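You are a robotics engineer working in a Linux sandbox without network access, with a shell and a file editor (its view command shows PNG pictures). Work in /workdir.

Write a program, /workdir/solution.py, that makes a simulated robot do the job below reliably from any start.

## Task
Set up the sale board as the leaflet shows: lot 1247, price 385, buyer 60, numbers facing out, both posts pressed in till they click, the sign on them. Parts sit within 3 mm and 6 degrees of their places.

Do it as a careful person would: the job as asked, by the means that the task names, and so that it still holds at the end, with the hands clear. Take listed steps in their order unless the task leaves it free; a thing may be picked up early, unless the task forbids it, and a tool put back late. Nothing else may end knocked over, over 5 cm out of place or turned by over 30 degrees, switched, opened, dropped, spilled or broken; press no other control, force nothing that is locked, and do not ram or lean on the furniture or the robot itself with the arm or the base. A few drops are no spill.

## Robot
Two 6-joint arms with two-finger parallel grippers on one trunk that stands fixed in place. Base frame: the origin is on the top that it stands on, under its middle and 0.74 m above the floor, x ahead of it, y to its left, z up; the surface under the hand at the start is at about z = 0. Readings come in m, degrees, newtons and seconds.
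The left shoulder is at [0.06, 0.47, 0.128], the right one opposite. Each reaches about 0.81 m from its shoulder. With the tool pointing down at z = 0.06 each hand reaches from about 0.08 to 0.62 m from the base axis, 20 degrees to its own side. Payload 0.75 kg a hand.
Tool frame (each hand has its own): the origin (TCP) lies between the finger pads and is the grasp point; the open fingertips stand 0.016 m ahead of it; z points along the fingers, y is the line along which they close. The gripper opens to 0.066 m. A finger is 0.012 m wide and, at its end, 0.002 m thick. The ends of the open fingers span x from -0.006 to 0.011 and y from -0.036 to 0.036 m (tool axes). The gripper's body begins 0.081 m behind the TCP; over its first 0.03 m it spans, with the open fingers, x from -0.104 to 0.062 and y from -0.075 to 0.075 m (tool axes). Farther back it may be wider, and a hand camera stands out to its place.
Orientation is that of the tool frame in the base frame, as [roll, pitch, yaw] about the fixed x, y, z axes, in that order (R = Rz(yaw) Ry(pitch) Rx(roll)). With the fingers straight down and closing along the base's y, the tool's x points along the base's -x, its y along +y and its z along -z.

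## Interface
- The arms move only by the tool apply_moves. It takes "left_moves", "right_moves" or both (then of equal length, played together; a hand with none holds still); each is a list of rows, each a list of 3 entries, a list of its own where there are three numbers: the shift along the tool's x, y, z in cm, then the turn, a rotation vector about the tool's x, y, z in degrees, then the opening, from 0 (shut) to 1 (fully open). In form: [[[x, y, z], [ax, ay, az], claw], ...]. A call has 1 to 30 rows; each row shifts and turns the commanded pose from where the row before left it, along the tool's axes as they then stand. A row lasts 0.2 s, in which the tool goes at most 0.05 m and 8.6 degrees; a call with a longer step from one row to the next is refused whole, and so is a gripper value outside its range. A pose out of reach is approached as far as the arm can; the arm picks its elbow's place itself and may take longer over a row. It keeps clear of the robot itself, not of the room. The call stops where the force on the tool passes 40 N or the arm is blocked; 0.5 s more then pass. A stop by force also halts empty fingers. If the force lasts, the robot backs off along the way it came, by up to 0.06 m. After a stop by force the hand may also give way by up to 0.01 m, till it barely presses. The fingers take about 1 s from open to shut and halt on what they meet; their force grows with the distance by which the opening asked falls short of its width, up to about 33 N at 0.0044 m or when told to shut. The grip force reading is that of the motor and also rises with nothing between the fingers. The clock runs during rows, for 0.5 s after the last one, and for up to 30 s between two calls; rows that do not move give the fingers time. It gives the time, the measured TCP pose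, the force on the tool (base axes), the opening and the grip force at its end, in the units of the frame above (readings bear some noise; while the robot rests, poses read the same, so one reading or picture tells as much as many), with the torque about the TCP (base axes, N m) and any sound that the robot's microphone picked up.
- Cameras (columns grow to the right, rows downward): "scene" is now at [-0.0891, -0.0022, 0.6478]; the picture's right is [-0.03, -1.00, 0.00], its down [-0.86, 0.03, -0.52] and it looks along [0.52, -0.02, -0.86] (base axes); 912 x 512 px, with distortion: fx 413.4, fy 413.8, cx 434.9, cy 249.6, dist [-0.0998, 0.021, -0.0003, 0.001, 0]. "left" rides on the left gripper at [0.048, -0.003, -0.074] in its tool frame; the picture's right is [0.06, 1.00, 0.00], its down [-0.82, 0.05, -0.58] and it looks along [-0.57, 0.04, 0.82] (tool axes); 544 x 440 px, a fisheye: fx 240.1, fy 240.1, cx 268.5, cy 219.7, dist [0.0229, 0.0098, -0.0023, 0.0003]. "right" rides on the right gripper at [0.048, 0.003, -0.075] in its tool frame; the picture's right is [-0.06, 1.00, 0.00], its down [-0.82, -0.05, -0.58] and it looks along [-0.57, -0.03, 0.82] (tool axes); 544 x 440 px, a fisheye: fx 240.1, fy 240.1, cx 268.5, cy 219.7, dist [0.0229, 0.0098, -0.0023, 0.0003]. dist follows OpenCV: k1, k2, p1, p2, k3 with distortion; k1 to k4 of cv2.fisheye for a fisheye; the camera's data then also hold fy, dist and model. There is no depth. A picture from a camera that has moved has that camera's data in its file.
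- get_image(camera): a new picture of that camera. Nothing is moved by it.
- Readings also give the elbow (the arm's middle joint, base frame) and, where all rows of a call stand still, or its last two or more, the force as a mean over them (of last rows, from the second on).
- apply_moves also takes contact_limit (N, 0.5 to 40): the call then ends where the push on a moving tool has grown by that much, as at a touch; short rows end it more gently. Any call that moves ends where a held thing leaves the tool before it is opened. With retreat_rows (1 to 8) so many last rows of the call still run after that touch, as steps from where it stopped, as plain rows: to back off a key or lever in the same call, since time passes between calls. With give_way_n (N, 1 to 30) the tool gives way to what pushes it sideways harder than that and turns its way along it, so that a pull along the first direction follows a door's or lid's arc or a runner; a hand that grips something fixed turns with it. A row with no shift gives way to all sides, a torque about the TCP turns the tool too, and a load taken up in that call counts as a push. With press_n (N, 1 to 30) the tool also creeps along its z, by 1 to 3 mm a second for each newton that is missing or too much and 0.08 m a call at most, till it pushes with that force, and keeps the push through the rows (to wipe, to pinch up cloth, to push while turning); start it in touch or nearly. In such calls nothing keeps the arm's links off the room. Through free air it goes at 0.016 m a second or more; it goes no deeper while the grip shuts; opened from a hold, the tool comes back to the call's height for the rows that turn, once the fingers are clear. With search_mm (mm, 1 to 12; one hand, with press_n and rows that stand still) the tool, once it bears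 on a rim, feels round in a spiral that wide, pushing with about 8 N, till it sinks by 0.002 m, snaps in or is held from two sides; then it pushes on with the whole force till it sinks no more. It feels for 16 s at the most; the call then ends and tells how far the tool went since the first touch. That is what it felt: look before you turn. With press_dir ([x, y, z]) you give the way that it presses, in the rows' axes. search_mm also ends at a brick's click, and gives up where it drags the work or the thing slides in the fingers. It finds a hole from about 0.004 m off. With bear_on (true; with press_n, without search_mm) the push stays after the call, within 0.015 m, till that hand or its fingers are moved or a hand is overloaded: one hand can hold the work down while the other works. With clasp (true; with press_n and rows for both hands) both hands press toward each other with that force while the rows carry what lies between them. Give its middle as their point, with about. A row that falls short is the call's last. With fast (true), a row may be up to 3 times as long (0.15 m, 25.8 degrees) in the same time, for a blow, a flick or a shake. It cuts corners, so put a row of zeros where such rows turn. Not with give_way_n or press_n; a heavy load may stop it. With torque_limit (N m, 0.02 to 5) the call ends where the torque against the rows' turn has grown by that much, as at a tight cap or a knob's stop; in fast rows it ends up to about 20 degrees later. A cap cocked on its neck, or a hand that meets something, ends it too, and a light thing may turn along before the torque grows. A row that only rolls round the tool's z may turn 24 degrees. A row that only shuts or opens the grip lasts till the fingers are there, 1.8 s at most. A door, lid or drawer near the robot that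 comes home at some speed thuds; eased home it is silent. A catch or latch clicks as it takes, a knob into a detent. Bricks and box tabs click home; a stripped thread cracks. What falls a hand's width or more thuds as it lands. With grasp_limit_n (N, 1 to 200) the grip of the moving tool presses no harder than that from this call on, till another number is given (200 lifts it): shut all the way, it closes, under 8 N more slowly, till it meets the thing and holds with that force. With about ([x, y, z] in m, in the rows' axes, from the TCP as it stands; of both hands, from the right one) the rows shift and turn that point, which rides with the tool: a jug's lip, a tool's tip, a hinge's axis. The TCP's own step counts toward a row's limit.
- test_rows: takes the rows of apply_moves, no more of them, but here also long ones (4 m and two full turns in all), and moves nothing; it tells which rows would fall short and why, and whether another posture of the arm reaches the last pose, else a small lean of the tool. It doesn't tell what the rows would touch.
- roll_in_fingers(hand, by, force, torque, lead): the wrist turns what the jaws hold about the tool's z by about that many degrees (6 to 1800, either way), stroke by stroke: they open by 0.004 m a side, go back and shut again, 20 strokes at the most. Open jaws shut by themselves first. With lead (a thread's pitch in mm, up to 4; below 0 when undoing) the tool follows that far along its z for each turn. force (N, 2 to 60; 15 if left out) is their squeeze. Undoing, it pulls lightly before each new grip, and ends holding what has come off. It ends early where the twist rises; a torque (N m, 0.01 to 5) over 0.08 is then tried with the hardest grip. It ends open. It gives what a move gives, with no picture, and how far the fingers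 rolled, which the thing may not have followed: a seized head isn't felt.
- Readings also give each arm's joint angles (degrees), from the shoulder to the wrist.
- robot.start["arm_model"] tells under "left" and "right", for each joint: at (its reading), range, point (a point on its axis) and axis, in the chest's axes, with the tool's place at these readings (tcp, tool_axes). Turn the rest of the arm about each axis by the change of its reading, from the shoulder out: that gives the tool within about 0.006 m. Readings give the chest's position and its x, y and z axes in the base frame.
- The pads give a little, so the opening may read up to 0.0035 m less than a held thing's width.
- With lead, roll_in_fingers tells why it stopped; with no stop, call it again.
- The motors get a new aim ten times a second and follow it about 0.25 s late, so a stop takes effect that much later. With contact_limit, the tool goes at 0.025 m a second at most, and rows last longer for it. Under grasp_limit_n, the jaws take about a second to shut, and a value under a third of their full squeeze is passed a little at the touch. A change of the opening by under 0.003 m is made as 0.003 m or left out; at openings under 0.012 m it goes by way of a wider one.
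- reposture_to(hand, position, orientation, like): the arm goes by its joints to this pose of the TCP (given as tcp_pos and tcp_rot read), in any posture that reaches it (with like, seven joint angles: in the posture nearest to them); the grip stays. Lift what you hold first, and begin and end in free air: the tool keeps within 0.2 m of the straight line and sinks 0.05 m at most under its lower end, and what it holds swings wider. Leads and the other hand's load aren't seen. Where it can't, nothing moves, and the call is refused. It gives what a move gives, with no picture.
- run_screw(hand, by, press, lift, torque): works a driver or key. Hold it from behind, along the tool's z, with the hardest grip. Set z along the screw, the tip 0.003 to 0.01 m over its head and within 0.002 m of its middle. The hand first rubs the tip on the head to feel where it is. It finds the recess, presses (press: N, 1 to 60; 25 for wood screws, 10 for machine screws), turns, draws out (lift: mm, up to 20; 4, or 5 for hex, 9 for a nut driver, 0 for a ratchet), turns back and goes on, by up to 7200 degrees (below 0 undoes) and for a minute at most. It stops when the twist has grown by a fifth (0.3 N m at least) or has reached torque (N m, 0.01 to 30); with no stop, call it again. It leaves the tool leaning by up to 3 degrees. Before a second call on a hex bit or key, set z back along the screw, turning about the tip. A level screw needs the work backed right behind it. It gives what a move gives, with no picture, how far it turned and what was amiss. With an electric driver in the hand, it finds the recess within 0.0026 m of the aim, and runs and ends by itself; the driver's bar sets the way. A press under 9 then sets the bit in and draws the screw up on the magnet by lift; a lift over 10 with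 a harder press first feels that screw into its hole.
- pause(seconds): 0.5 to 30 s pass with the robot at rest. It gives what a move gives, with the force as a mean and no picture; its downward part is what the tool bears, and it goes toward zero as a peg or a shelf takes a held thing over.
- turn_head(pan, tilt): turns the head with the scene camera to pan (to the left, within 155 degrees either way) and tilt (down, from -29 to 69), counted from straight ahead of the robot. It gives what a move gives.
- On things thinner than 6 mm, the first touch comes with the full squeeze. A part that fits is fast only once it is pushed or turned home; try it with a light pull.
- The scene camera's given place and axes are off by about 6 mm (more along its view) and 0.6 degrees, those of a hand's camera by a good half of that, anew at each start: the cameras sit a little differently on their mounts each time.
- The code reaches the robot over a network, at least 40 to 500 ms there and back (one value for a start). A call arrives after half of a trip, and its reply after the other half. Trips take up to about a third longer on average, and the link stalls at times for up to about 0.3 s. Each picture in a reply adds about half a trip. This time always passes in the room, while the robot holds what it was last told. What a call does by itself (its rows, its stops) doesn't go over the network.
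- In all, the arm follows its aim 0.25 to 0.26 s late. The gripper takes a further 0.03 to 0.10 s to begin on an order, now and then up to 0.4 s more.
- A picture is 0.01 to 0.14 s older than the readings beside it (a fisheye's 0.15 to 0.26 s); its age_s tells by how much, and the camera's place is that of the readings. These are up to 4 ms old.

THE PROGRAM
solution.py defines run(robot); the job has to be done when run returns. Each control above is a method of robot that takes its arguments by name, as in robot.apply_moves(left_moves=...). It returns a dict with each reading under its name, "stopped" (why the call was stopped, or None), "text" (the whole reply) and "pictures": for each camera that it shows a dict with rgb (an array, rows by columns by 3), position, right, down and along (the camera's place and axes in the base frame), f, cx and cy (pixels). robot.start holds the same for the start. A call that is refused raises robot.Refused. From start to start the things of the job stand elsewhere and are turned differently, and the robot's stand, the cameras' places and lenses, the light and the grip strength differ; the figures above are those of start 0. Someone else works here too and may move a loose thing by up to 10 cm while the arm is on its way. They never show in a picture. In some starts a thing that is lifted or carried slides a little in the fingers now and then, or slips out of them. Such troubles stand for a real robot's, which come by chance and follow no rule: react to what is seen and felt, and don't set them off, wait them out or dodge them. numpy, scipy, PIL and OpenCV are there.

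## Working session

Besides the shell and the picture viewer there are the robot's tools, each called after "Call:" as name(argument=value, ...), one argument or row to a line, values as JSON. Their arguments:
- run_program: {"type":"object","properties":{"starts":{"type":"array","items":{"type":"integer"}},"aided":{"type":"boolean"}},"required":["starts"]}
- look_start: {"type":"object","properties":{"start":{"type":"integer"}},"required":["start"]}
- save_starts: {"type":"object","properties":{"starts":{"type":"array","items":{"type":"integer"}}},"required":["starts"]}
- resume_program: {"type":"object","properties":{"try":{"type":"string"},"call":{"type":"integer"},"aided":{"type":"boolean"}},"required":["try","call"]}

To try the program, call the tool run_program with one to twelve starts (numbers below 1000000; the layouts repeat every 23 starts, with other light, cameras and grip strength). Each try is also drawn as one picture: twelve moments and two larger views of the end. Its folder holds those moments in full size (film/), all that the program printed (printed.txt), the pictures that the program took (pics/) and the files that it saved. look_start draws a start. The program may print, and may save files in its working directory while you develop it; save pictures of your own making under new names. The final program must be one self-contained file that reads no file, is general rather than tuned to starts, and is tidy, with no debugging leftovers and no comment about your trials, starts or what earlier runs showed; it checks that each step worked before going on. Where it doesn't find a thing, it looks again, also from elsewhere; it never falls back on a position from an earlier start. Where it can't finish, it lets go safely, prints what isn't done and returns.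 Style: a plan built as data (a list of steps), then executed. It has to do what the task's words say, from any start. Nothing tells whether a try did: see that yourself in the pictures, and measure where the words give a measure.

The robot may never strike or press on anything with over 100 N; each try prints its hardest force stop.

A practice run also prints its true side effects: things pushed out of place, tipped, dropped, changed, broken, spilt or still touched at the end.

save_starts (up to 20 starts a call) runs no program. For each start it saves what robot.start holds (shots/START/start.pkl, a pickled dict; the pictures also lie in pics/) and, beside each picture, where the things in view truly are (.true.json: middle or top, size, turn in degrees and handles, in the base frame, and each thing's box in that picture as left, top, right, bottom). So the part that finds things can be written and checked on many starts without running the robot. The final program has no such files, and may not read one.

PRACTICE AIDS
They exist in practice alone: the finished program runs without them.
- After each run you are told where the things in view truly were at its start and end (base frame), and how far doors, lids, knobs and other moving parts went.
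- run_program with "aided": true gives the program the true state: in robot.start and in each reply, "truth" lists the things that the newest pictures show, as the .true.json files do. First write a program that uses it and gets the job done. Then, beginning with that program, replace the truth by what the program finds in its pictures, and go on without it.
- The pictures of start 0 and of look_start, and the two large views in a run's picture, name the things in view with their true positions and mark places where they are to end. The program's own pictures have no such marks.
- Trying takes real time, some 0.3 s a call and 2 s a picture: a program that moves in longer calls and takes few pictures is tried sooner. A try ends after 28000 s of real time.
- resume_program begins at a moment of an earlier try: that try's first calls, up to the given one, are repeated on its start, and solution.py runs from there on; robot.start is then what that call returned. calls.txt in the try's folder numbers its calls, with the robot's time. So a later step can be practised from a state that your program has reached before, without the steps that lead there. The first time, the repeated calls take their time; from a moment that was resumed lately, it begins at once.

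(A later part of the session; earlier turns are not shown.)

View /workdir/dev/v.png

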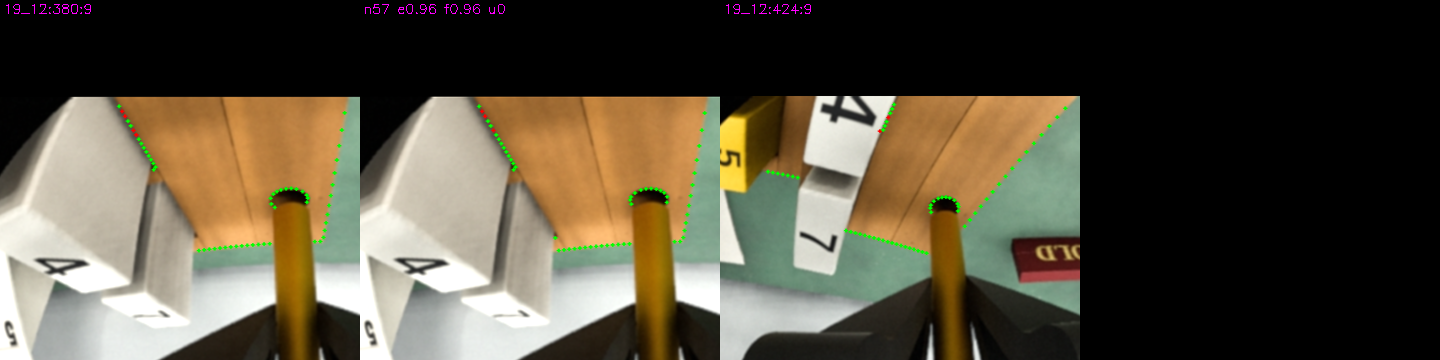

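```bash
cd /workdir; wc -l src/*; cat src/10_geometry.py src/20_shapes.py
```

```text
   129 src/10_geometry.py
   168 src/20_shapes.py
   283 src/30_view.py
    55 src/35_digits.py
   348 src/40_belief.py
    99 src/60_paths.py
   222 src/65_planner.py
   165 src/70_arms.py
   432 src/80_job.py
  1901 total
"""Sets up the sale board: number blocks into their pockets, two posts pressed home, the sign on top.

One Kalman filter holds the arms' and cameras' errors and the pose of every thing; it is fed by
fitting edge models of the things to the pictures. A planner picks hand, grip and path for each move.
Metres and radians throughout; a pose is a 4 x 4 matrix; a thing's frame has x to its right, y to
its back and z up, with the origin in the middle of its foot.
"""
import contextlib
import itertools
from collections import Counter, namedtuple

import cv2
import numpy as np
from scipy.spatial import ConvexHull
from scipy.spatial.transform import Rotation

MM, DEG = 1e-3, np.pi / 180
HANDS = ('left', 'right')
UP = np.array([0., 0., 1.])


class Trouble(Exception):
    """A step went otherwise than planned."""


# ---------------------------------------------------------------- poses

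def pose(position=(0, 0, 0), rotation=np.eye(3)):
    position, rotation = np.asarray(position, float), np.asarray(rotation, float)
    T = np.zeros(np.broadcast_shapes(position.shape[:-1], rotation.shape[:-2]) + (4, 4))
    T[..., :3, :3], T[..., :3, 3], T[..., 3, 3] = rotation, position, 1
    return T


def turn(axis, angle):
    """The pose turned about axis 0, 1 or 2; angle may be an array."""
    i, j = (axis + 1) % 3, (axis + 2) % 3
    T = np.zeros(np.shape(angle) + (4, 4))
    T[..., axis, axis] = T[..., 3, 3] = 1
    T[..., i, i] = T[..., j, j] = np.cos(angle)
    T[..., j, i] = np.sin(angle)
    T[..., i, j] = -T[..., j, i]
    return T


def shift(x=0., y=0., z=0.):
    return pose((x, y, z))


def inv(T):
    R = np.swapaxes(T[..., :3, :3], -1, -2)
    return pose(-(R @ T[..., :3, 3:])[..., 0], R)


def apply(T, points):
    return np.atleast_2d(points) @ np.swapaxes(T[..., :3, :3], -1, -2) + T[..., None, :3, 3]


def twist(d):
    """The pose of a shift and a rotation vector."""
    return pose(d[..., :3], Rotation.from_rotvec(d[..., 3:]).as_matrix())


def untwist(T):
    return np.concatenate([T[..., :3, 3], Rotation.from_matrix(T[..., :3, :3]).as_rotvec()], -1)


def carry(T):
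    """The matrix that takes a small twist in the frame T to the same motion in T's parent frame."""
    R = T[:3, :3]
    return np.block([[R, np.cross(T[:3, 3], R.T).T], [np.zeros((3, 3)), R]])


def norm(v):
    return np.linalg.norm(v, axis=-1)


def unit(v):
    return v / (norm(v)[..., None] + 1e-12)


# ---------------------------------------------------------------- the arms' kinematics

SHOULDER = {'left': np.array([.06, .47, .128]), 'right': np.array([.06, -.47, .128])}
ELBOW, FOREARM, HAND_LENGTH = np.array([.0595, 0, .3]), .3, .2
JOINT_LOW = {hand: np.array([waist, -95, 34, -120, 14, -170]) * DEG for hand, waist in zip(HANDS, (-75, -60))}
JOINT_HIGH = {hand: np.array([waist, 66, 165, 120, 121, 170]) * DEG for hand, waist in zip(HANDS, (60, 75))}


def links(hand, q):
    """The frames of the six joints and of the tool at joint angles q."""
    waist = pose(SHOULDER[hand]) @ turn(2, q[..., 0])
    shoulder = waist @ turn(1, q[..., 1])
    elbow = shoulder @ pose(ELBOW) @ turn(1, q[..., 2])
    roll = elbow @ shift(z=FOREARM) @ turn(2, q[..., 3])
    pitch = roll @ turn(1, q[..., 4])
    wrist = pitch @ turn(2, q[..., 5])
    return waist, shoulder, elbow, roll, pitch, wrist, wrist @ shift(z=HAND_LENGTH)


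def forward(hand, q):
    return links(hand, q)[-1]


def inverse(hand, T):
    """The joint angles, elbow up, of a tool pose; beyond reach they are those of the stretched arm."""
    w = T[..., :3, 3] - HAND_LENGTH * T[..., :3, 2] - SHOULDER[hand]
    upper, crook = norm(ELBOW), np.arctan2(ELBOW[0], ELBOW[2])
    bend = np.arccos(np.clip((norm(w) ** 2 - upper ** 2 - FOREARM ** 2) / (2 * upper * FOREARM), -1, 1))
    waist = np.arctan2(w[..., 1], w[..., 0])
    shoulder = (np.arctan2(norm(w[..., :2]), w[..., 2]) - crook
                - np.arctan2(FOREARM * np.sin(bend), upper + FOREARM * np.cos(bend)))
    M = turn(1, -shoulder - bend - crook) @ turn(2, -waist) @ T
    return np.stack([waist, shoulder, bend + crook, np.arctan2(M[..., 1, 2], M[..., 0, 2]),
                     np.arccos(np.clip(M[..., 2, 2], -1, 1)), np.arctan2(M[..., 2, 1], -M[..., 2, 0])], -1)


def leeway(hand, q):
    """How far the joints are from the ends of their working ranges (below 0: outside)."""
    return np.minimum(q - JOINT_LOW[hand], JOINT_HIGH[hand] - q).min(-1)


def jacobian(hand, q):
    """The tool's speed and spin (base axes) for each joint's speed."""
    *frames, tool = links(hand, q)
    axes = np.array([F[:3, k] for F, k in zip(frames, (2, 1, 1, 2, 1, 2))])
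    return np.hstack([np.cross(axes, [tool[:3, 3] - F[:3, 3] for F in frames]), axes]).T


# ---------------------------------------------------------------- shapes

# Each paint's colour on an upright face and on a level one.
PAINTS = dict(mat=((108, 140, 118), (108, 140, 118)), wood=((120, 88, 44), (175, 140, 91)),
              white=((172, 180, 165), (223, 230, 218)), yellow=((156, 132, 25), (224, 204, 126)),
              blue=((35, 77, 104), (87, 134, 180)), red=((86, 40, 33), (141, 70, 68)),
              brass=((130, 98, 18), (140, 110, 40)), pine=((147, 131, 87), (200, 178, 135)),
              robot=((38, 42, 40), (48, 53, 50)))
PALETTE, ROOM_COLOUR = np.array(list(PAINTS.values()), float), np.array([185, 194, 185])
MAT, WOOD, WHITE = (list(PAINTS).index(paint) for paint in ('mat', 'wood', 'white'))
MOST_PLANES = 14


def box(x0, x1, y0, y1, z0, z1):
    return np.array(list(itertools.product((x0, x1), (y0, y1), (z0, z1)))) * MM


def ring(radius, z, x=0, y=0):
    a = np.arange(12) * 30 * DEG
    return np.c_[x + radius * np.cos(a), y + radius * np.sin(a), np.full(12, z)] * MM


def rod(radius, z0, z1, x=0, y=0):
    return np.vstack([ring(radius, z0, x, y), ring(radius, z1, x, y)])


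class Shape:
    """Convex solids, each (corners, paint), with their edges eased, and the rims of holes in their tops.

    An edge is its two ends and the normals of its two faces; those of the rims come last.
    """

    def __init__(self, solids, rims=(), eased=MM):
        planes, edges, owners = [], [], []
        for n, (corners, _) in enumerate(solids):
            hull = ConvexHull(corners)
            faces = np.round(hull.equations, 6) + 0.
            planes.append(np.resize(np.unique(faces, axis=0), (MOST_PLANES, 4)))
            for f, triangle in enumerate(hull.simplices):
                for k, g in enumerate(hull.neighbors[f]):
                    if g > f and faces[f, :3] @ faces[g, :3] < .9999:
                        edges.append([*corners[np.delete(triangle, k)], faces[f, :3], faces[g, :3]])
                        owners.append(n)
        for rim in rims:
            edges += [[a, b, UP, UP] for a, b in zip(rim, np.roll(rim, -1, 0))]
        self.edges, self.planes, self.eased = np.array(edges), np.array(planes), eased
        self.corners = [corners for corners, _ in solids]
        self.paints = np.array([list(PAINTS).index(paint) for _, paint in solids])
        self.edge_paints = self.paints[owners]
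        self.centres = np.array([corners.mean(0) for corners in self.corners])
        self.radii = np.array([norm(corners - corners.mean(0)).max() for corners in self.corners])
        self.low, self.high = np.vstack(self.corners).min(0), np.vstack(self.corners).max(0)
        self.middle = (self.low + self.high) / 2
        self.outline = np.vstack([np.linspace(a, b, 2 + int(norm(b - a) / .012)) for a, b, _, _ in self.edges])


def resting_poses(shape):
    """A shape on the table on each of its faces, the upright one first."""
    turns = [np.eye(4), turn(0, np.pi)] + [turn(axis, side * 90 * DEG) for axis in (0, 1) for side in (-1, 1)]
    return [shift(z=-apply(T, np.vstack(shape.corners))[:, 2].min()) @ T for T in turns]


def skin(corners, spacing):
    """Points all over a solid whose eight corners are ordered like those of a box."""
    c = corners.reshape(2, 2, 2, 3)
    steps = [np.linspace(0, 1, 1 + int(np.ceil(norm(np.diff(c, axis=k)).max() / spacing))) for k in range(3)]
    u = np.array(list(itertools.product(*steps)))
    u = u[((u == 0) | (u == 1)).any(1)]
    return np.einsum('ni,nj,nk,ijkd->nd', *[np.c_[1 - w, w] for w in u.T], c)


# The board's steps from the top down: paint of the row, front, back, height, line of the pockets, their count (mm).
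STEPS = (('white', 12, 100, 98, 32, 4), ('yellow', -44, 12, 60, -24, 3), ('blue', -100, -44, 22, -80, 2))
POCKET_DEPTH, POST_DEPTH, POST_SHOULDER, POST_LENGTH = 14, 25, 75, 95
POCKETS = {paint: [(121 - 48 * k, y, height) for k in reversed(range(count))]
           for paint, _, _, height, y, count in STEPS}
HOLES = [(-120, 84, 98), (120, 84, 98)]

BOARD = Shape([(box(-155, 155, front, back, 0, height), 'wood') for _, front, back, height, _, _ in STEPS]
              + [(box(-147, -57, y - 6, y + 6, height, height + 34), paint) for paint, _, _, height, y, _ in STEPS],
              [box(x - 20.7, x + 20.7, y - 9.75, y + 9.75, z, z)[[0, 4, 6, 2]]
               for row in POCKETS.values() for x, y, z in row] + [ring(7.4, z, x, y) for x, y, z in HOLES])
BLOCKS = {paint: Shape([(box(-20, 20, -9, 9, 0, 56), paint)]) for paint in POCKETS}
POST = Shape([(corners, 'brass') for corners in (
    np.vstack([ring(5.4, 0), ring(6.9, 1.5)]), rod(6.9, 1.5, POST_SHOULDER), rod(3.95, POST_SHOULDER, 93.7),
    np.vstack([ring(3.95, 93.7), ring(2.65, POST_LENGTH)]))], eased=0)
HOLDER = Shape([(box(-50, 50, -22, 22, 0, 24), 'pine')])
SIGN = Shape([(box(-140, 140, -9, 9, 0, 50), 'red')])
LEAFLET = Shape([(apply(shift(y=-96.5 * MM) @ turn(0, -26.9 * DEG), box(-210, 210, 0, 3, 0, 297)), 'white'),
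                 (box(-210, 210, -94, 96.5, 0, 1), 'white')])
POLE_LEAN = turn(1, -12.2 * DEG)
BODY = Shape([(rod(52, 0, 40), 'robot'), (apply(POLE_LEAN, rod(36, 0, 620)), 'robot')]
             + [(corners, 'robot') for y in (-470, 470)
                for corners in (rod(108, 0, 24, 60, y), rod(62, 0, 170, 60, y), box(-140, 0, y - 42, y + 42, 0, 50))])

# A finger's sections along the tool's z: z, then x and y (beyond the half opening) from and to (mm).
FINGER = ((16, -1.8, 8.1, 0, 2), (-20, -14.5, 15, 3.5, 18.3), (-40, -23, 23, 5.5, 27), (-68, -29, 29, 7, 29))
FINGER_PIECES = [np.array([[s[1 + i], s[3 + j], s[0]] for i in (0, 1) for j in (0, 1) for s in pair]) * MM
                 for pair in zip(FINGER, FINGER[1:])]
HAND_PIECES = [box(-36, 30, -75, 75, -100, -68), box(-104, -55, -26, 26, -130, -83), box(40, 62, -9, 9, -90, -68),
               box(-35, 35, -35, 35, -230, -100)]
FINGERS = {side: Shape([(corners * (1, side, 1), 'robot') for corners in FINGER_PIECES]) for side in (-1, 1)}
FINGERTIPS = {side: Shape([(FINGER_PIECES[0] * (1, side, 1), 'robot')]) for side in (-1, 1)}
PALM = Shape([(corners, 'robot') for corners in HAND_PIECES])
UPPER_ARM = Shape([(box(-35, 35, -48, 48, -30, 320), 'robot'), (box(0, 95, -48, 48, 265, 335), 'robot')])
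LOWER_ARM = Shape([(rod(46, 0, 320), 'robot')])
FULL_OPENING = .066
PAD = np.array([3., 0, 12]) * MM


def gripper_points():
    """Points on the gripper, the side to which each opens, and the room that each needs."""
    parts = [(skin(corners * (1, side, 1), spacing * MM), side, room * MM) for side in (-1, 1)
             for corners, spacing, room in zip(FINGER_PIECES, (8, 14, 16), (0, 2, 3))]
    parts += [(skin(corners, spacing * MM), 0, room * MM)
              for corners, spacing, room in zip(HAND_PIECES, (17, 18, 12, 26), (4, 5, 3, 10))]
    return (np.vstack([p for p, _, _ in parts]),
            *(np.concatenate([np.full(len(part[0]), part[k]) for part in parts]) for k in (1, 2)))


GRIPPER, GRIPPER_SIDE, GRIPPER_ROOM = gripper_points()


def arm_bodies(hand, q, opening):
    _, shoulder, elbow, _, _, _, tool = links(hand, q)
    return ([(UPPER_ARM, shoulder), (LOWER_ARM, elbow), (PALM, tool)]
            + [(FINGERS[side], tool @ shift(y=side * opening / 2)) for side in FINGERS])


class Solids:
    """The solids of several bodies, each (shape, pose), in the base frame."""

    def __init__(self, bodies):
        self.planes = np.vstack([shape.planes @ inv(T) for shape, T in bodies])
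        self.centres = np.vstack([apply(T, shape.centres) for shape, T in bodies])
        self.radii = np.concatenate([shape.radii for shape, _ in bodies])
        self.paints = np.concatenate([shape.paints for shape, _ in bodies])
        self.owners = np.concatenate([[k] * len(shape.paints) for k, (shape, _) in enumerate(bodies)])

    def distance(self, points, within=.05):
        """Each point's distance to the nearest solid, up to `within` (below 0: inside it)."""
        flat = points.reshape(-1, 3)
        nearest = np.full(len(flat), within)
        gaps = norm(self.centres - np.clip(self.centres, flat.min(0), flat.max(0))) - self.radii
        for k in np.flatnonzero(gaps < within):
            close = np.flatnonzero(((flat - self.centres[k]) ** 2).sum(1) < (self.radii[k] + within) ** 2)
            heights = self.planes[k, :, :3] @ flat[close].T + self.planes[k, :, 3:]
            nearest[close] = np.minimum(nearest[close], heights.max(0))
        return nearest.reshape(points.shape[:-1])

    def cast(self, origin, rays):
        """For each ray: how far it goes, and the body (-1: none), the paint and the colour that it meets."""
        depth, solid, level = np.full(len(rays), np.inf), np.full(len(rays), -1), np.zeros((len(rays), 1))
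        toward = self.centres - origin
        grazing = np.where(norm(toward) > self.radii, np.sqrt(abs(norm(toward) ** 2 - self.radii ** 2)), -np.inf)
        passes = rays @ toward.T > grazing
        for k in np.flatnonzero(passes.any(0)):
            i, planes = np.flatnonzero(passes[:, k]), self.planes[k]
            slope = rays[i] @ planes[:, :3].T + 1e-12
            t = -(planes[:, :3] @ origin + planes[:, 3]) / slope
            entries = np.where(slope < 0, t, -np.inf)
            enter, leave = entries.max(1), np.where(slope < 0, np.inf, t).min(1)
            hit = (0 < enter) & (enter < leave) & (enter < depth[i])
            depth[i[hit]], solid[i[hit]] = enter[hit], k
            level[i[hit], 0] = np.maximum(planes[entries[hit].argmax(1), 2], 0)
        paint = np.append(self.paints, MAT)[solid]
        colour = PALETTE[paint, 0] * (1 - level) + PALETTE[paint, 1] * level
        return depth, np.append(self.owners, -1)[solid], paint, colour
```

```bash
cd /workdir; cat src/30_view.py src/35_digits.py
```

```text
# ---------------------------------------------------------------- pictures

# Where a pixel may show each paint, by the logarithms of red and of blue over green, and by its green.
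HUES = dict(mat=lambda r, b, g: (r < -.13) & (b < .03) & (g > 30),
            wood=lambda r, b, g: (b < -.2) & (r > .03 - .25 * b),
            white=lambda r, b, g: (abs(r + .03) < .11) & (abs(b + .055) < .125) & (g > 70),
            yellow=lambda r, b, g: (b < -.24) & (r > -.08) & (r < .07 - .22 * b),
            blue=lambda r, b, g: (r < -.15) & (b > .08),
            red=lambda r, b, g: (r > .3) & (b > -.25),
            brass=lambda r, b, g: (r > -.1) & (b < -.42),
            pine=lambda r, b, g: (r > 0) & (r < .34) & (b < -.15) & (b > -.8),
            robot=lambda r, b, g: (g < 70) & (abs(r) < .3) & (abs(b) < .3))
RANDOM = np.random.default_rng(0)

Marks = namedtuple('Marks', 'points pixels normals tints shades doubts shares')
Fit = namedtuple('Fit', 'pose u information count edges fill')


def tint_change(one, other):
    """The least change of tint between two paints, or none if it is too slight to tell."""
    changes = (unit(np.linspace(*one, 20))[:, None] - unit(np.linspace(*other, 20))).reshape(-1, 3)
    return changes[norm(changes).argmin()] * (norm(changes).min() > .04)


TINT_CHANGES = np.array([[tint_change(one, other) for other in PALETTE] for one in PALETTE])


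class View:
    """A picture with its lens, its colours balanced on the green mat. `eye` is its camera's pose."""

    def __init__(self, camera, picture, balances, mat=None):
        self.camera, self.fisheye, self.k = camera, picture['model'] == 'fisheye', np.array(picture['dist'], float)
        self.focal, self.centre = np.array([picture['f'], picture['fy']]), np.array([picture['cx'], picture['cy']])
        axes = Rotation.from_matrix(np.c_[picture['right'], picture['down'], picture['along']])
        self.eye = self.told = pose(picture['position'], axes.as_matrix())
        rgb = cv2.GaussianBlur(picture['rgb'].astype(np.float32), (0, 0), .7) + 1
        r, g, b = rgb.transpose(2, 0, 1)
        green = (g * g > 1.25 * r * b) & (g > 1.05 * r) & (g > b) & (g > 40)
        if green.mean() > (.2 if camera in balances else .02):
            balances[camera] = (PALETTE[MAT, 0] / np.median(rgb[green], 0)).astype(np.float32)
        self.rgb = rgb * balances.get(camera, 1)
        r, g, b = self.rgb.transpose(2, 0, 1)
        r, b = np.log(r / g), np.log(b / g)
        self.hues = np.array([HUES[paint](r, b, g) for paint in PAINTS])
        self.size, self.slopes, self.mat = np.array(g.shape[::-1]), {}, mat

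    def project(self, points):
        """The pixels of points in the base frame; those outside the field get pixels far off."""
        p, k = (points - self.eye[:3, 3]) @ self.eye[:3, :3], self.k
        inside = p[..., 2:] > (.47 if self.fisheye else .4) * norm(p)[..., None]
        xy = p[..., :2] / np.where(inside, p[..., 2:], 1)
        r2 = (xy * xy).sum(-1, keepdims=True) + 1e-18
        if self.fisheye:
            angle = np.arctan(np.sqrt(r2))
            xy = xy * angle * np.polyval([*k[::-1], 1], angle * angle) / np.sqrt(r2)
        else:
            xy = xy * (np.polyval([k[4], k[1], k[0], 1], r2) + 2 * (xy @ k[[3, 2]])[..., None]) + r2 * k[[3, 2]]
        return np.where(inside, xy * self.focal + self.centre, -1e4)

    def rays(self, pixels):
        matrix = np.array([[self.focal[0], 0, self.centre[0]], [0, self.focal[1], self.centre[1]], [0, 0, 1]])
        xy = (cv2.fisheye if self.fisheye else cv2).undistortPoints(pixels[:, None].astype(float), matrix, self.k)
        return unit(np.c_[xy[:, 0], np.ones(len(xy))]) @ self.eye[:3, :3].T

    def on_level(self, rays, height):
        """Where rays meet the level at that height."""
        return self.eye[:3, 3] + rays * (height - self.eye[2, 3]) / np.minimum(rays[..., 2:], -1e-3)

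    def over_mat(self, points):
        return ((points > self.mat.min(0)) & (points < self.mat.max(0)))[..., :2].all(-1)

    def holds(self, pixels, margin=4):
        return ((pixels > margin) & (pixels < self.size - 1 - margin)).all(-1)

    def cells(self, pixels):
        """The rows and columns of pixels, for indexing."""
        nearest = np.clip(np.round(pixels), 0, self.size - 1).astype(int)
        return nearest[..., 1], nearest[..., 0]

    def colours(self, pixels):
        x, y = np.moveaxis(pixels.astype(np.float32), -1, 0)
        return cv2.remap(self.rgb, x, y, cv2.INTER_LINEAR, borderMode=cv2.BORDER_REPLICATE)

    def slope(self, blur):
        """The slopes, along the columns and the rows, of the blurred picture's tint and of its shade."""
        if blur not in self.slopes:
            soft = cv2.GaussianBlur(self.rgb, (0, 0), blur)
            soft = np.dstack([unit(soft), np.log(norm(soft) + 20)])
            self.slopes[blur] = np.stack([cv2.Sobel(soft, -1, 1, 0), cv2.Sobel(soft, -1, 0, 1)], 2) * (blur / 3.2)
        return self.slopes[blur]

    def cover(self, corners):
        """The pixels that a convex solid covers."""
        chords = corners[:, None, None] + np.linspace(0, .5, 7)[:, None] * (corners - corners[:, None])[:, :, None]
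        pixels = self.project(chords.reshape(-1, 3))
        pixels, mask = pixels[pixels[:, 0] > -1e3], np.zeros(self.size[::-1], np.uint8)
        if len(pixels) > 2:
            cv2.fillConvexPoly(mask, cv2.convexHull(np.round(pixels).astype(np.int32)), 1)
        return cv2.dilate(mask, np.ones((5, 5), np.uint8)) > 0


def anneal(score, first, jitter, rounds):
    """Hill climbing by a swarm, in steps that halve from round to round; gives the swarm, the best first."""
    swarm = first
    for n in range(rounds):
        best = swarm[np.argsort(-score(swarm, n))[:len(first) // 25]]
        swarm = np.vstack([best, *(best + RANDOM.normal(size=(12,) + best.shape) * jitter / 2 ** n)])
    return swarm[np.argsort(-score(swarm, rounds))]


def edge_marks(view, shape, T, others):
    """Points on those edges of a shape that should show. Each has the change of tint expected across it, the
    weights of a rise and of a fall in shade, the variance of its place and its share in fixing each axis."""
    origin, focal = view.eye[:3, 3], view.focal[0]
    a, b, one, other = shape.edges.transpose(1, 0, 2)
    eye = apply(inv(T), origin)[0]
    facing = (((eye - a) * one).sum(1) > 0).astype(int) + (((eye - a) * other).sum(1) > 0)
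    rim = np.arange(len(a)) >= len(shape.edge_paints)
    shown = (facing == 1) | (facing == 2) & (rim | ((one * other).sum(1) < .8))
    lengths = shown * norm(np.cross(unit(eye - a), unit(eye - b))) * focal
    counts = np.diff(np.round(np.cumsum(lengths / 4)), prepend=0).astype(int)
    edge = np.repeat(np.arange(len(a)), counts)
    along = (np.arange(len(edge)) - np.repeat(np.cumsum(counts) - counts, counts) + .5) / counts[edge]
    bisector, grazed = one + other, unit(np.cross(b - a, eye - a))
    grazed = np.where(facing[:, None] == 1, grazed * np.sign((grazed * bisector).sum(1))[:, None], unit(bisector))
    eased = shape.eased * (grazed - 2 * bisector / norm(bisector)[:, None] ** 2)
    points = (a + eased)[edge] + (b - a)[edge] * along[:, None]
    inside = view.holds(view.project(apply(T, points)))
    edge, points = edge[inside], points[inside]

    spots, tangents = apply(T, points), unit((b - a)[edge]) @ T[:3, :3].T
    rays, ranges, pixels = unit(spots - origin), norm(spots - origin), view.project(spots)
    across = unit(np.cross(rays, tangents))
    normals = unit(view.project(spots + 1e-5 * tangents) - pixels)[:, ::-1] * (-1, 1)
    normals *= np.sign(((view.project(spots + 1e-5 * across) - pixels) * normals).sum(1))[:, None]
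    fan = unit(rays + np.array([0, 2, -2])[:, None, None] * across / focal)
    fan[0] = unit(apply(T, points + (.1 * MM * bisector - eased)[edge]) - origin)
    depth, owner, paint, colour = (v.reshape(3, len(edge), *v.shape[1:])
                                   for v in Solids([(shape, T)] + others).cast(origin, fan.reshape(-1, 3)))
    beyond = (owner < 0) & ~view.over_mat(view.on_level(fan, 0))
    paint[beyond], colour[beyond] = WHITE, ROOM_COLOUR
    hidden = (depth[0] < ranges - 1.5 * MM) | ((owner > 0) & (depth < ranges))[1:].any(0)
    rim = rim[edge]
    hidden |= rim & ((depth < ranges - 12 * MM) | (owner > 0))[1:].any(0)
    inward = (np.cross(T[:3, 2], tangents) * across).sum(1) > 0
    colour[1, rim & inward] *= .6
    colour[2, rim & ~inward] *= .6
    tints, rises = TINT_CHANGES[paint[1], paint[2]], norm(colour[1]) > norm(colour[2])
    shades = np.maximum(np.c_[rises, ~rises], .7 * (paint[1:] != WOOD).any(0)[:, None])
    keep = ~hidden & (tints.any(1) | (norm(colour[1] - colour[2]) > 35) & ~beyond[1:].any(0))
    doubts = .4 ** 2 + np.bincount(edge[keep], minlength=len(a))[edge] * (.25 ** 2 + (.2 * MM * focal / ranges) ** 2)
    shares = (1 - unit(b - a)[edge] ** 2) * np.where((owner[1] == 0) != (owner[2] == 0), 1, .4)[:, None]
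    return Marks(*(v[keep] for v in (points, pixels, normals, tints, shades, doubts, shares)))


def find_edges(view, marks, reach):
    """For each mark: the pixel of the best matching edge across it, and how plain that edge is (0 to 1).
    Where the tint should change, an edge counts only as far as it does."""
    steps = np.arange(-reach - 2, reach + 2.1, .5)
    across = marks.pixels[:, None] + steps[:, None] * marks.normals[:, None]
    tangents = marks.normals[:, None, ::-1] * (-1, 1)
    profile = sum(view.colours(across + s * tangents) for s in (-1.3, 0, 1.3)) / 3
    tint, wanted = (unit(profile) * unit(marks.tints)[:, None]).sum(2), norm(marks.tints)[:, None]
    change, rise = profile[:, 4:-2] - profile[:, 2:-4], norm(profile[:, 4:-2]) - norm(profile[:, 2:-4])
    tinted = norm(change) * np.clip((tint[:, 6:] - tint[:, :-6]) / (.35 * wanted + 1e-9), 0, 1)
    slope = .85 * np.where(wanted > 0, tinted, np.maximum(rise * marks.shades[:, :1], -rise * marks.shades[:, 1:]))
    before, here, after, steps = slope[:, :-2], slope[:, 1:-1], slope[:, 2:], steps[4:-4]
    worth = ((here >= before) & (here > after)) * np.clip(here, 0, 25) * np.exp(-.5 * (steps / (.8 * reach)) ** 2)
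    best = np.arange(len(worth)), worth.argmax(1)
    bow = np.minimum(before[best] - 2 * here[best] + after[best], -1e-6)
    offsets = steps[best[1]] + .25 * np.clip((before[best] - after[best]) / bow, -1, 1)
    return marks.pixels + offsets[:, None] * marks.normals, np.clip((here[best] - 2) / 10, 0, 1) * (worth[best] > 0)


def colour_fill(view, shape, T, others):
    """The share of a shape's pixels that have the paint expected there, or None if too little of it shows."""
    spots = apply(T, np.vstack([RANDOM.dirichlet(np.full(len(corners), 2 / len(corners)), 150) @ corners
                                for corners in shape.corners]))
    pixels = view.project(spots)
    _, owner, paint, _ = Solids([(shape, T)] + others).cast(view.eye[:3, 3], unit(spots - view.eye[:3, 3]))
    own = view.holds(pixels) & (owner == 0)
    return view.hues[(paint[own], *view.cells(pixels[own]))].mean() if own.sum() > 25 else None


def merit(fit):
    return fit.edges + .2 * fit.fill - .004 * fit.u @ fit.u - 2 / fit.count if fit else -np.inf


def fit_shape(view, shape, T, others, root, guess=None, tries=3):
    """Fits the pose T @ twist(root @ u) to the picture, where u is standard normal beforehand."""
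    def pixels_at(u, points):
        return view.project(apply(T @ twist(u @ root.T), points))

    def sensitivity(u, marks):
        moved = pixels_at(u + 1e-4 * np.eye(6), marks.points) - pixels_at(u, marks.points)
        return np.clip((moved * marks.normals).sum(-1).T / 1e-4, -300, 300)

    def match(swarm, n):
        pixels = pixels_at(swarm, few.points)
        slopes = view.slope(2 ** int(np.clip(np.log2(spread) - 1 - n, 0, 3)))[view.cells(pixels)]
        steps = np.einsum('snac,na->snc', slopes, few.normals)
        tinted = np.tanh(1.5 * (steps[..., :3] * few.tints).sum(-1) / (norm(few.tints) ** 2 + 1e-9))
        shaded = np.tanh(3 * np.maximum(steps[..., 3] * few.shades[:, 0], -steps[..., 3] * few.shades[:, 1]))
        found = np.where(few.tints.any(1), tinted * (.7 + .3 * shaded), .6 * shaded)
        return (found * view.holds(pixels)).mean(1) - .003 * (swarm ** 2).sum(1)

    def refine(u):
        for reach in (4, 3, 2):
            marks = edge_marks(view, shape, T @ twist(root @ u), others)
            if len(marks.points) < 8:
                return None
            found, plain = find_edges(view, marks, reach)
            misses, J, step = ((marks.pixels - found) * marks.normals).sum(1), sensitivity(u, marks), np.zeros(6)
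            for _ in range(6):
                weights = plain / marks.doubts / (1 + ((misses + J @ step) / (.4 * reach)) ** 2) ** 2
                information = J.T * weights @ J
                step = -np.linalg.solve(information + np.eye(6), J.T * weights @ misses + u)
            u = u + step
        fitted = T @ twist(root @ u)
        close = 1 + .25 * MM * view.focal[0] / norm(fitted[:3, 3] - view.eye[:3, 3])
        met = (plain > .15) & (abs(misses + J @ step) < close)
        edges = ((met @ marks.shares + 3 * met.mean()) / (marks.shares.sum(0) + 3)).min()
        fill = colour_fill(view, shape, fitted, others)
        return None if fill is None else Fit(fitted, u, information, len(met), edges, fill)

    if guess is not None:
        return refine(np.linalg.solve(root, untwist(inv(T) @ guess)))
    marks = edge_marks(view, shape, T, others)
    if len(marks.points) < 8:
        return None
    few = Marks(*(v[::1 + len(marks.points) // 150] for v in marks))
    spread, best = np.percentile(norm(sensitivity(np.zeros(6), few)), 80), refine(np.zeros(6))
    for _ in range(tries if spread > 1.2 else 0):
        if best and best.edges > .9:
            break
        swarm = anneal(match, 1.2 * RANDOM.normal(size=(600, 6)), .6, int(min(np.log2(spread), 4)) + 1)
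        best = max(best, refine(swarm[0]), key=merit)
    return best


def likely_poses(view, shape, rest, known):
    """Poses on the mat, the likeliest first, at which a shape explains pixels that the known bodies don't."""
    covered, evidence = np.zeros(view.hues.shape, bool), np.zeros(view.hues.shape, np.float32)
    for body, T in known:
        for corners, paint in zip(body.corners, body.paints):
            covered[paint] |= view.cover(apply(T, corners))
    covered[WHITE] |= ~view.cover(view.mat)
    size = np.sort(shape.high - shape.low)
    inset = min(size[0] / 5, 10 * MM)
    for paint in set(shape.paints):
        signs = np.where(view.hues[paint] & ~covered[paint], 1., np.where(covered.any(0), 0., -1.))
        evidence[paint] = cv2.GaussianBlur(signs, (0, 0), 1)
    pixels = np.argwhere(evidence[shape.paints[0]] > 0)[:, ::-1]
    if len(pixels) < 15:
        return []
    middle = apply(rest, shape.middle)[0]
    spots = view.on_level(view.rays(pixels[RANDOM.integers(len(pixels), size=20000)]), middle[2])
    spots = spots[view.over_mat(spots)][:3000, :2]
    if len(spots) < 100:
        return []

    a, b, one, other = np.repeat(shape.edges[:len(shape.edge_paints)], 3, 0).transpose(1, 0, 2)
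    points, paints = a + (b - a) * np.resize([.17, .5, .83], len(a))[:, None], np.repeat(shape.edge_paints, 3)
    outward, lengths = inset * unit(one + other), np.sqrt(norm(b - a))

    def poses_of(swarm):
        return pose(swarm * (1, 1, 0)) @ turn(2, swarm[:, 2]) @ shift(*-middle[:2]) @ rest

    def match(swarm, _):
        T = poses_of(swarm)
        toward = apply(inv(T), view.eye[:3, 3]) - points
        outline = lengths * (((toward * one).sum(-1) > 0) != ((toward * other).sum(-1) > 0))
        inner, outer = (view.project(apply(T, points + s * outward)) for s in (-1, 1))
        gains = 1.5 * evidence[(paints, *view.cells(inner))] - evidence[(paints, *view.cells(outer))]
        return (gains * outline * view.holds(inner)).sum(1) / outline.sum(1)

    jitter = np.array([2 * inset, 2 * inset, 6 * inset / size[2]])
    swarm = anneal(match, np.c_[spots, RANDOM.uniform(-np.pi, np.pi, len(spots))], jitter, 3)
    swarm, picks = swarm[match(swarm, 0) > .4], []
    while len(swarm) and len(picks) < 8:
        picks.append(swarm[0])
        swarm = swarm[(norm(swarm[:, :2] - swarm[0, :2]) > 3 * inset) | (np.cos(swarm[:, 2] - swarm[0, 2]) < .9)]
    return poses_of(np.array(picks)) if picks else []
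# ---------------------------------------------------------------- reading the blocks

# The printed digits as bitmaps of 22 rows by 16 columns.
FONT = {'0': '07e01ff03ff83ffc7c3c7c3e781e781e781ef81ef81ef81e781e781e781e781e783e7c3c3ffc1ff80ff003c0',
        '1': '03c007e01fe03fe07be073e043e003e003e003e003e003e003e003e003e003e003e003e07fff7fff7fff0000',
        '2': '07e01ff83ffc3e3e7c1e781e001e001e003c007c00f801f003e007c00f801e003c007c007ffe7ffe7ffe0000',
        '3': '0fe01ff83ffc7c7c783e701e001e003c003c03f803f003f8007c003e001e001ef01ef81e7c3e7ffc3ff80fe0',
        '4': '007800fc00fc01fc03fc03bc073c0e3c0e3c1c3c183c383c703c703cf87effffffff007c003c003c003c0018',
        '5': '3ff87ffc7ff8780078007800780078007ff07ff87ffc783e003e001e001e001e001e703e7c7c7ff83ff00fe0',
        '6': '07f01ff81ffc3ffe7c3e7c0078007800fbf8fffcfffefc3ef81ef81ff81f781f7c1e7c3e3ffe1ffc0ff803e0',
        '7': '3ff87ffe7ffe3ffe003c003c0078007800f001e001e003c003c007c0078007800f800f000f000f000f000600',
        '8': '0fe01ff83ffc7c3e783e781e781e7c3e3e7c1ff81ff83ffc7c3e781ef81ef81ff81f781e7c3e3ffc1ff807e0',
        '9': '07e01ff83ffc7c7c783e781ef81ef81e781e781e7c3e3ffe3ffe0f9e001e001e001e783c7c7c3ff81ff00fc0'}
GLYPHS = {digit: np.pad(np.unpackbits(np.frombuffer(bytes.fromhex(bits), np.uint8)).reshape(22, 16), 4).astype(float)
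          for digit, bits in FONT.items()}
DIGITS = dict(white='1247', yellow='3589', blue='06')
# The four ways in which a block fills the same space, and its two printed faces, each with the size of a bitmap's cell.
TURNOVERS = np.array([np.eye(4), turn(2, np.pi)] + [shift(z=56 * MM) @ turn(axis, np.pi) for axis in (0, 1)])
PRINTS = ((shift(0, -.2 * MM, 56 * MM), .61 * MM), (shift(0, -9 * MM, 34.7 * MM) @ turn(0, 90 * DEG), 1.5 * MM))


def read_print(view, paint, T, face, cell, others):
    """How finely a face of the block at T is resolved, and for each digit its log odds against a blank face."""
    origin, P = view.eye[:3, 3], T @ face
    rows, columns = np.indices((30, 24))
    local = apply(face, np.c_[columns.ravel() - 11.5, 14.5 - rows.ravel(), np.zeros(rows.size)] * cell)
    spots, axes = apply(T, local), view.project(apply(P, np.array([[0, 0, 0], [cell, 0, 0], [0, -cell, 0]])))
    if unit(origin - P[:3, 3]) @ P[:3, 2] < .15 or not view.holds(axes).all():
        return 0, 0
    pixels, pitch = view.project(spots), (axes[1:] - axes[0]).T
    haze = np.linalg.inv(pitch.T @ pitch) * 1.2 ** 2 + .4 ** 2 * np.eye(2)
    blur = np.sqrt(np.diag(haze))
    border = abs(face[:3, :2]) @ (1.3 * blur * cell + .5 * MM) - abs(face[:3, 2])
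    usable = (abs(local - BLOCKS[paint].middle) < (BLOCKS[paint].high - BLOCKS[paint].middle - border)).all(1)
    usable &= view.holds(pixels)
    hidden = others.cast(origin, unit(spots - origin))[0] < norm(spots - origin) - 2 * MM
    usable &= cv2.dilate(hidden.reshape(30, 24).astype(np.uint8), np.ones((5, 5))).ravel() == 0
    if usable.mean() < .3 or view.hues[(list(PAINTS).index(paint), *view.cells(pixels[usable]))].mean() < .15:
        return 0, 0

    red = view.colours(pixels[None, usable])[0, :, 0]
    ink = red / (.6 * np.percentile(red, 95) + 60) if paint == 'blue' else -red / np.percentile(red, 85)
    shading = np.linalg.qr(np.c_[np.ones(rows.size), rows.ravel(), columns.ravel()][usable])[0]
    ink = ink - shading @ (shading.T @ ink)
    offsets = np.moveaxis(np.indices((17, 17))[::-1] - 8, 0, -1)
    slides = np.array(list(itertools.product(*np.outer(.5 * blur + .8 * MM / cell, [-1, -.5, 0, .5, 1]))))
    kernels = [np.exp(-.5 * ((offsets - s) @ np.linalg.inv(haze) * (offsets - s)).sum(-1)) for s in slides]
    glyphs = np.dstack([GLYPHS[digit] for digit in DIGITS[paint]])
    models = np.array([cv2.filter2D(glyphs, -1, k / k.sum(), borderType=0).reshape(rows.size, -1)[usable].T
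                       for k in kernels])
    models -= models @ shading @ shading.T
    gains = np.clip(models @ ink / ((models ** 2).sum(-1) + 1e-9), .35, 1.1)
    misfits = ((ink - gains[..., None] * models) ** 2).mean(-1).min(0)
    detail = usable.sum() / (2 * np.pi * np.sqrt(np.linalg.det(haze)) + 12)
    return detail, detail / 2 * np.log((ink.var() + .04 ** 2) / (misfits + .04 ** 2))
```

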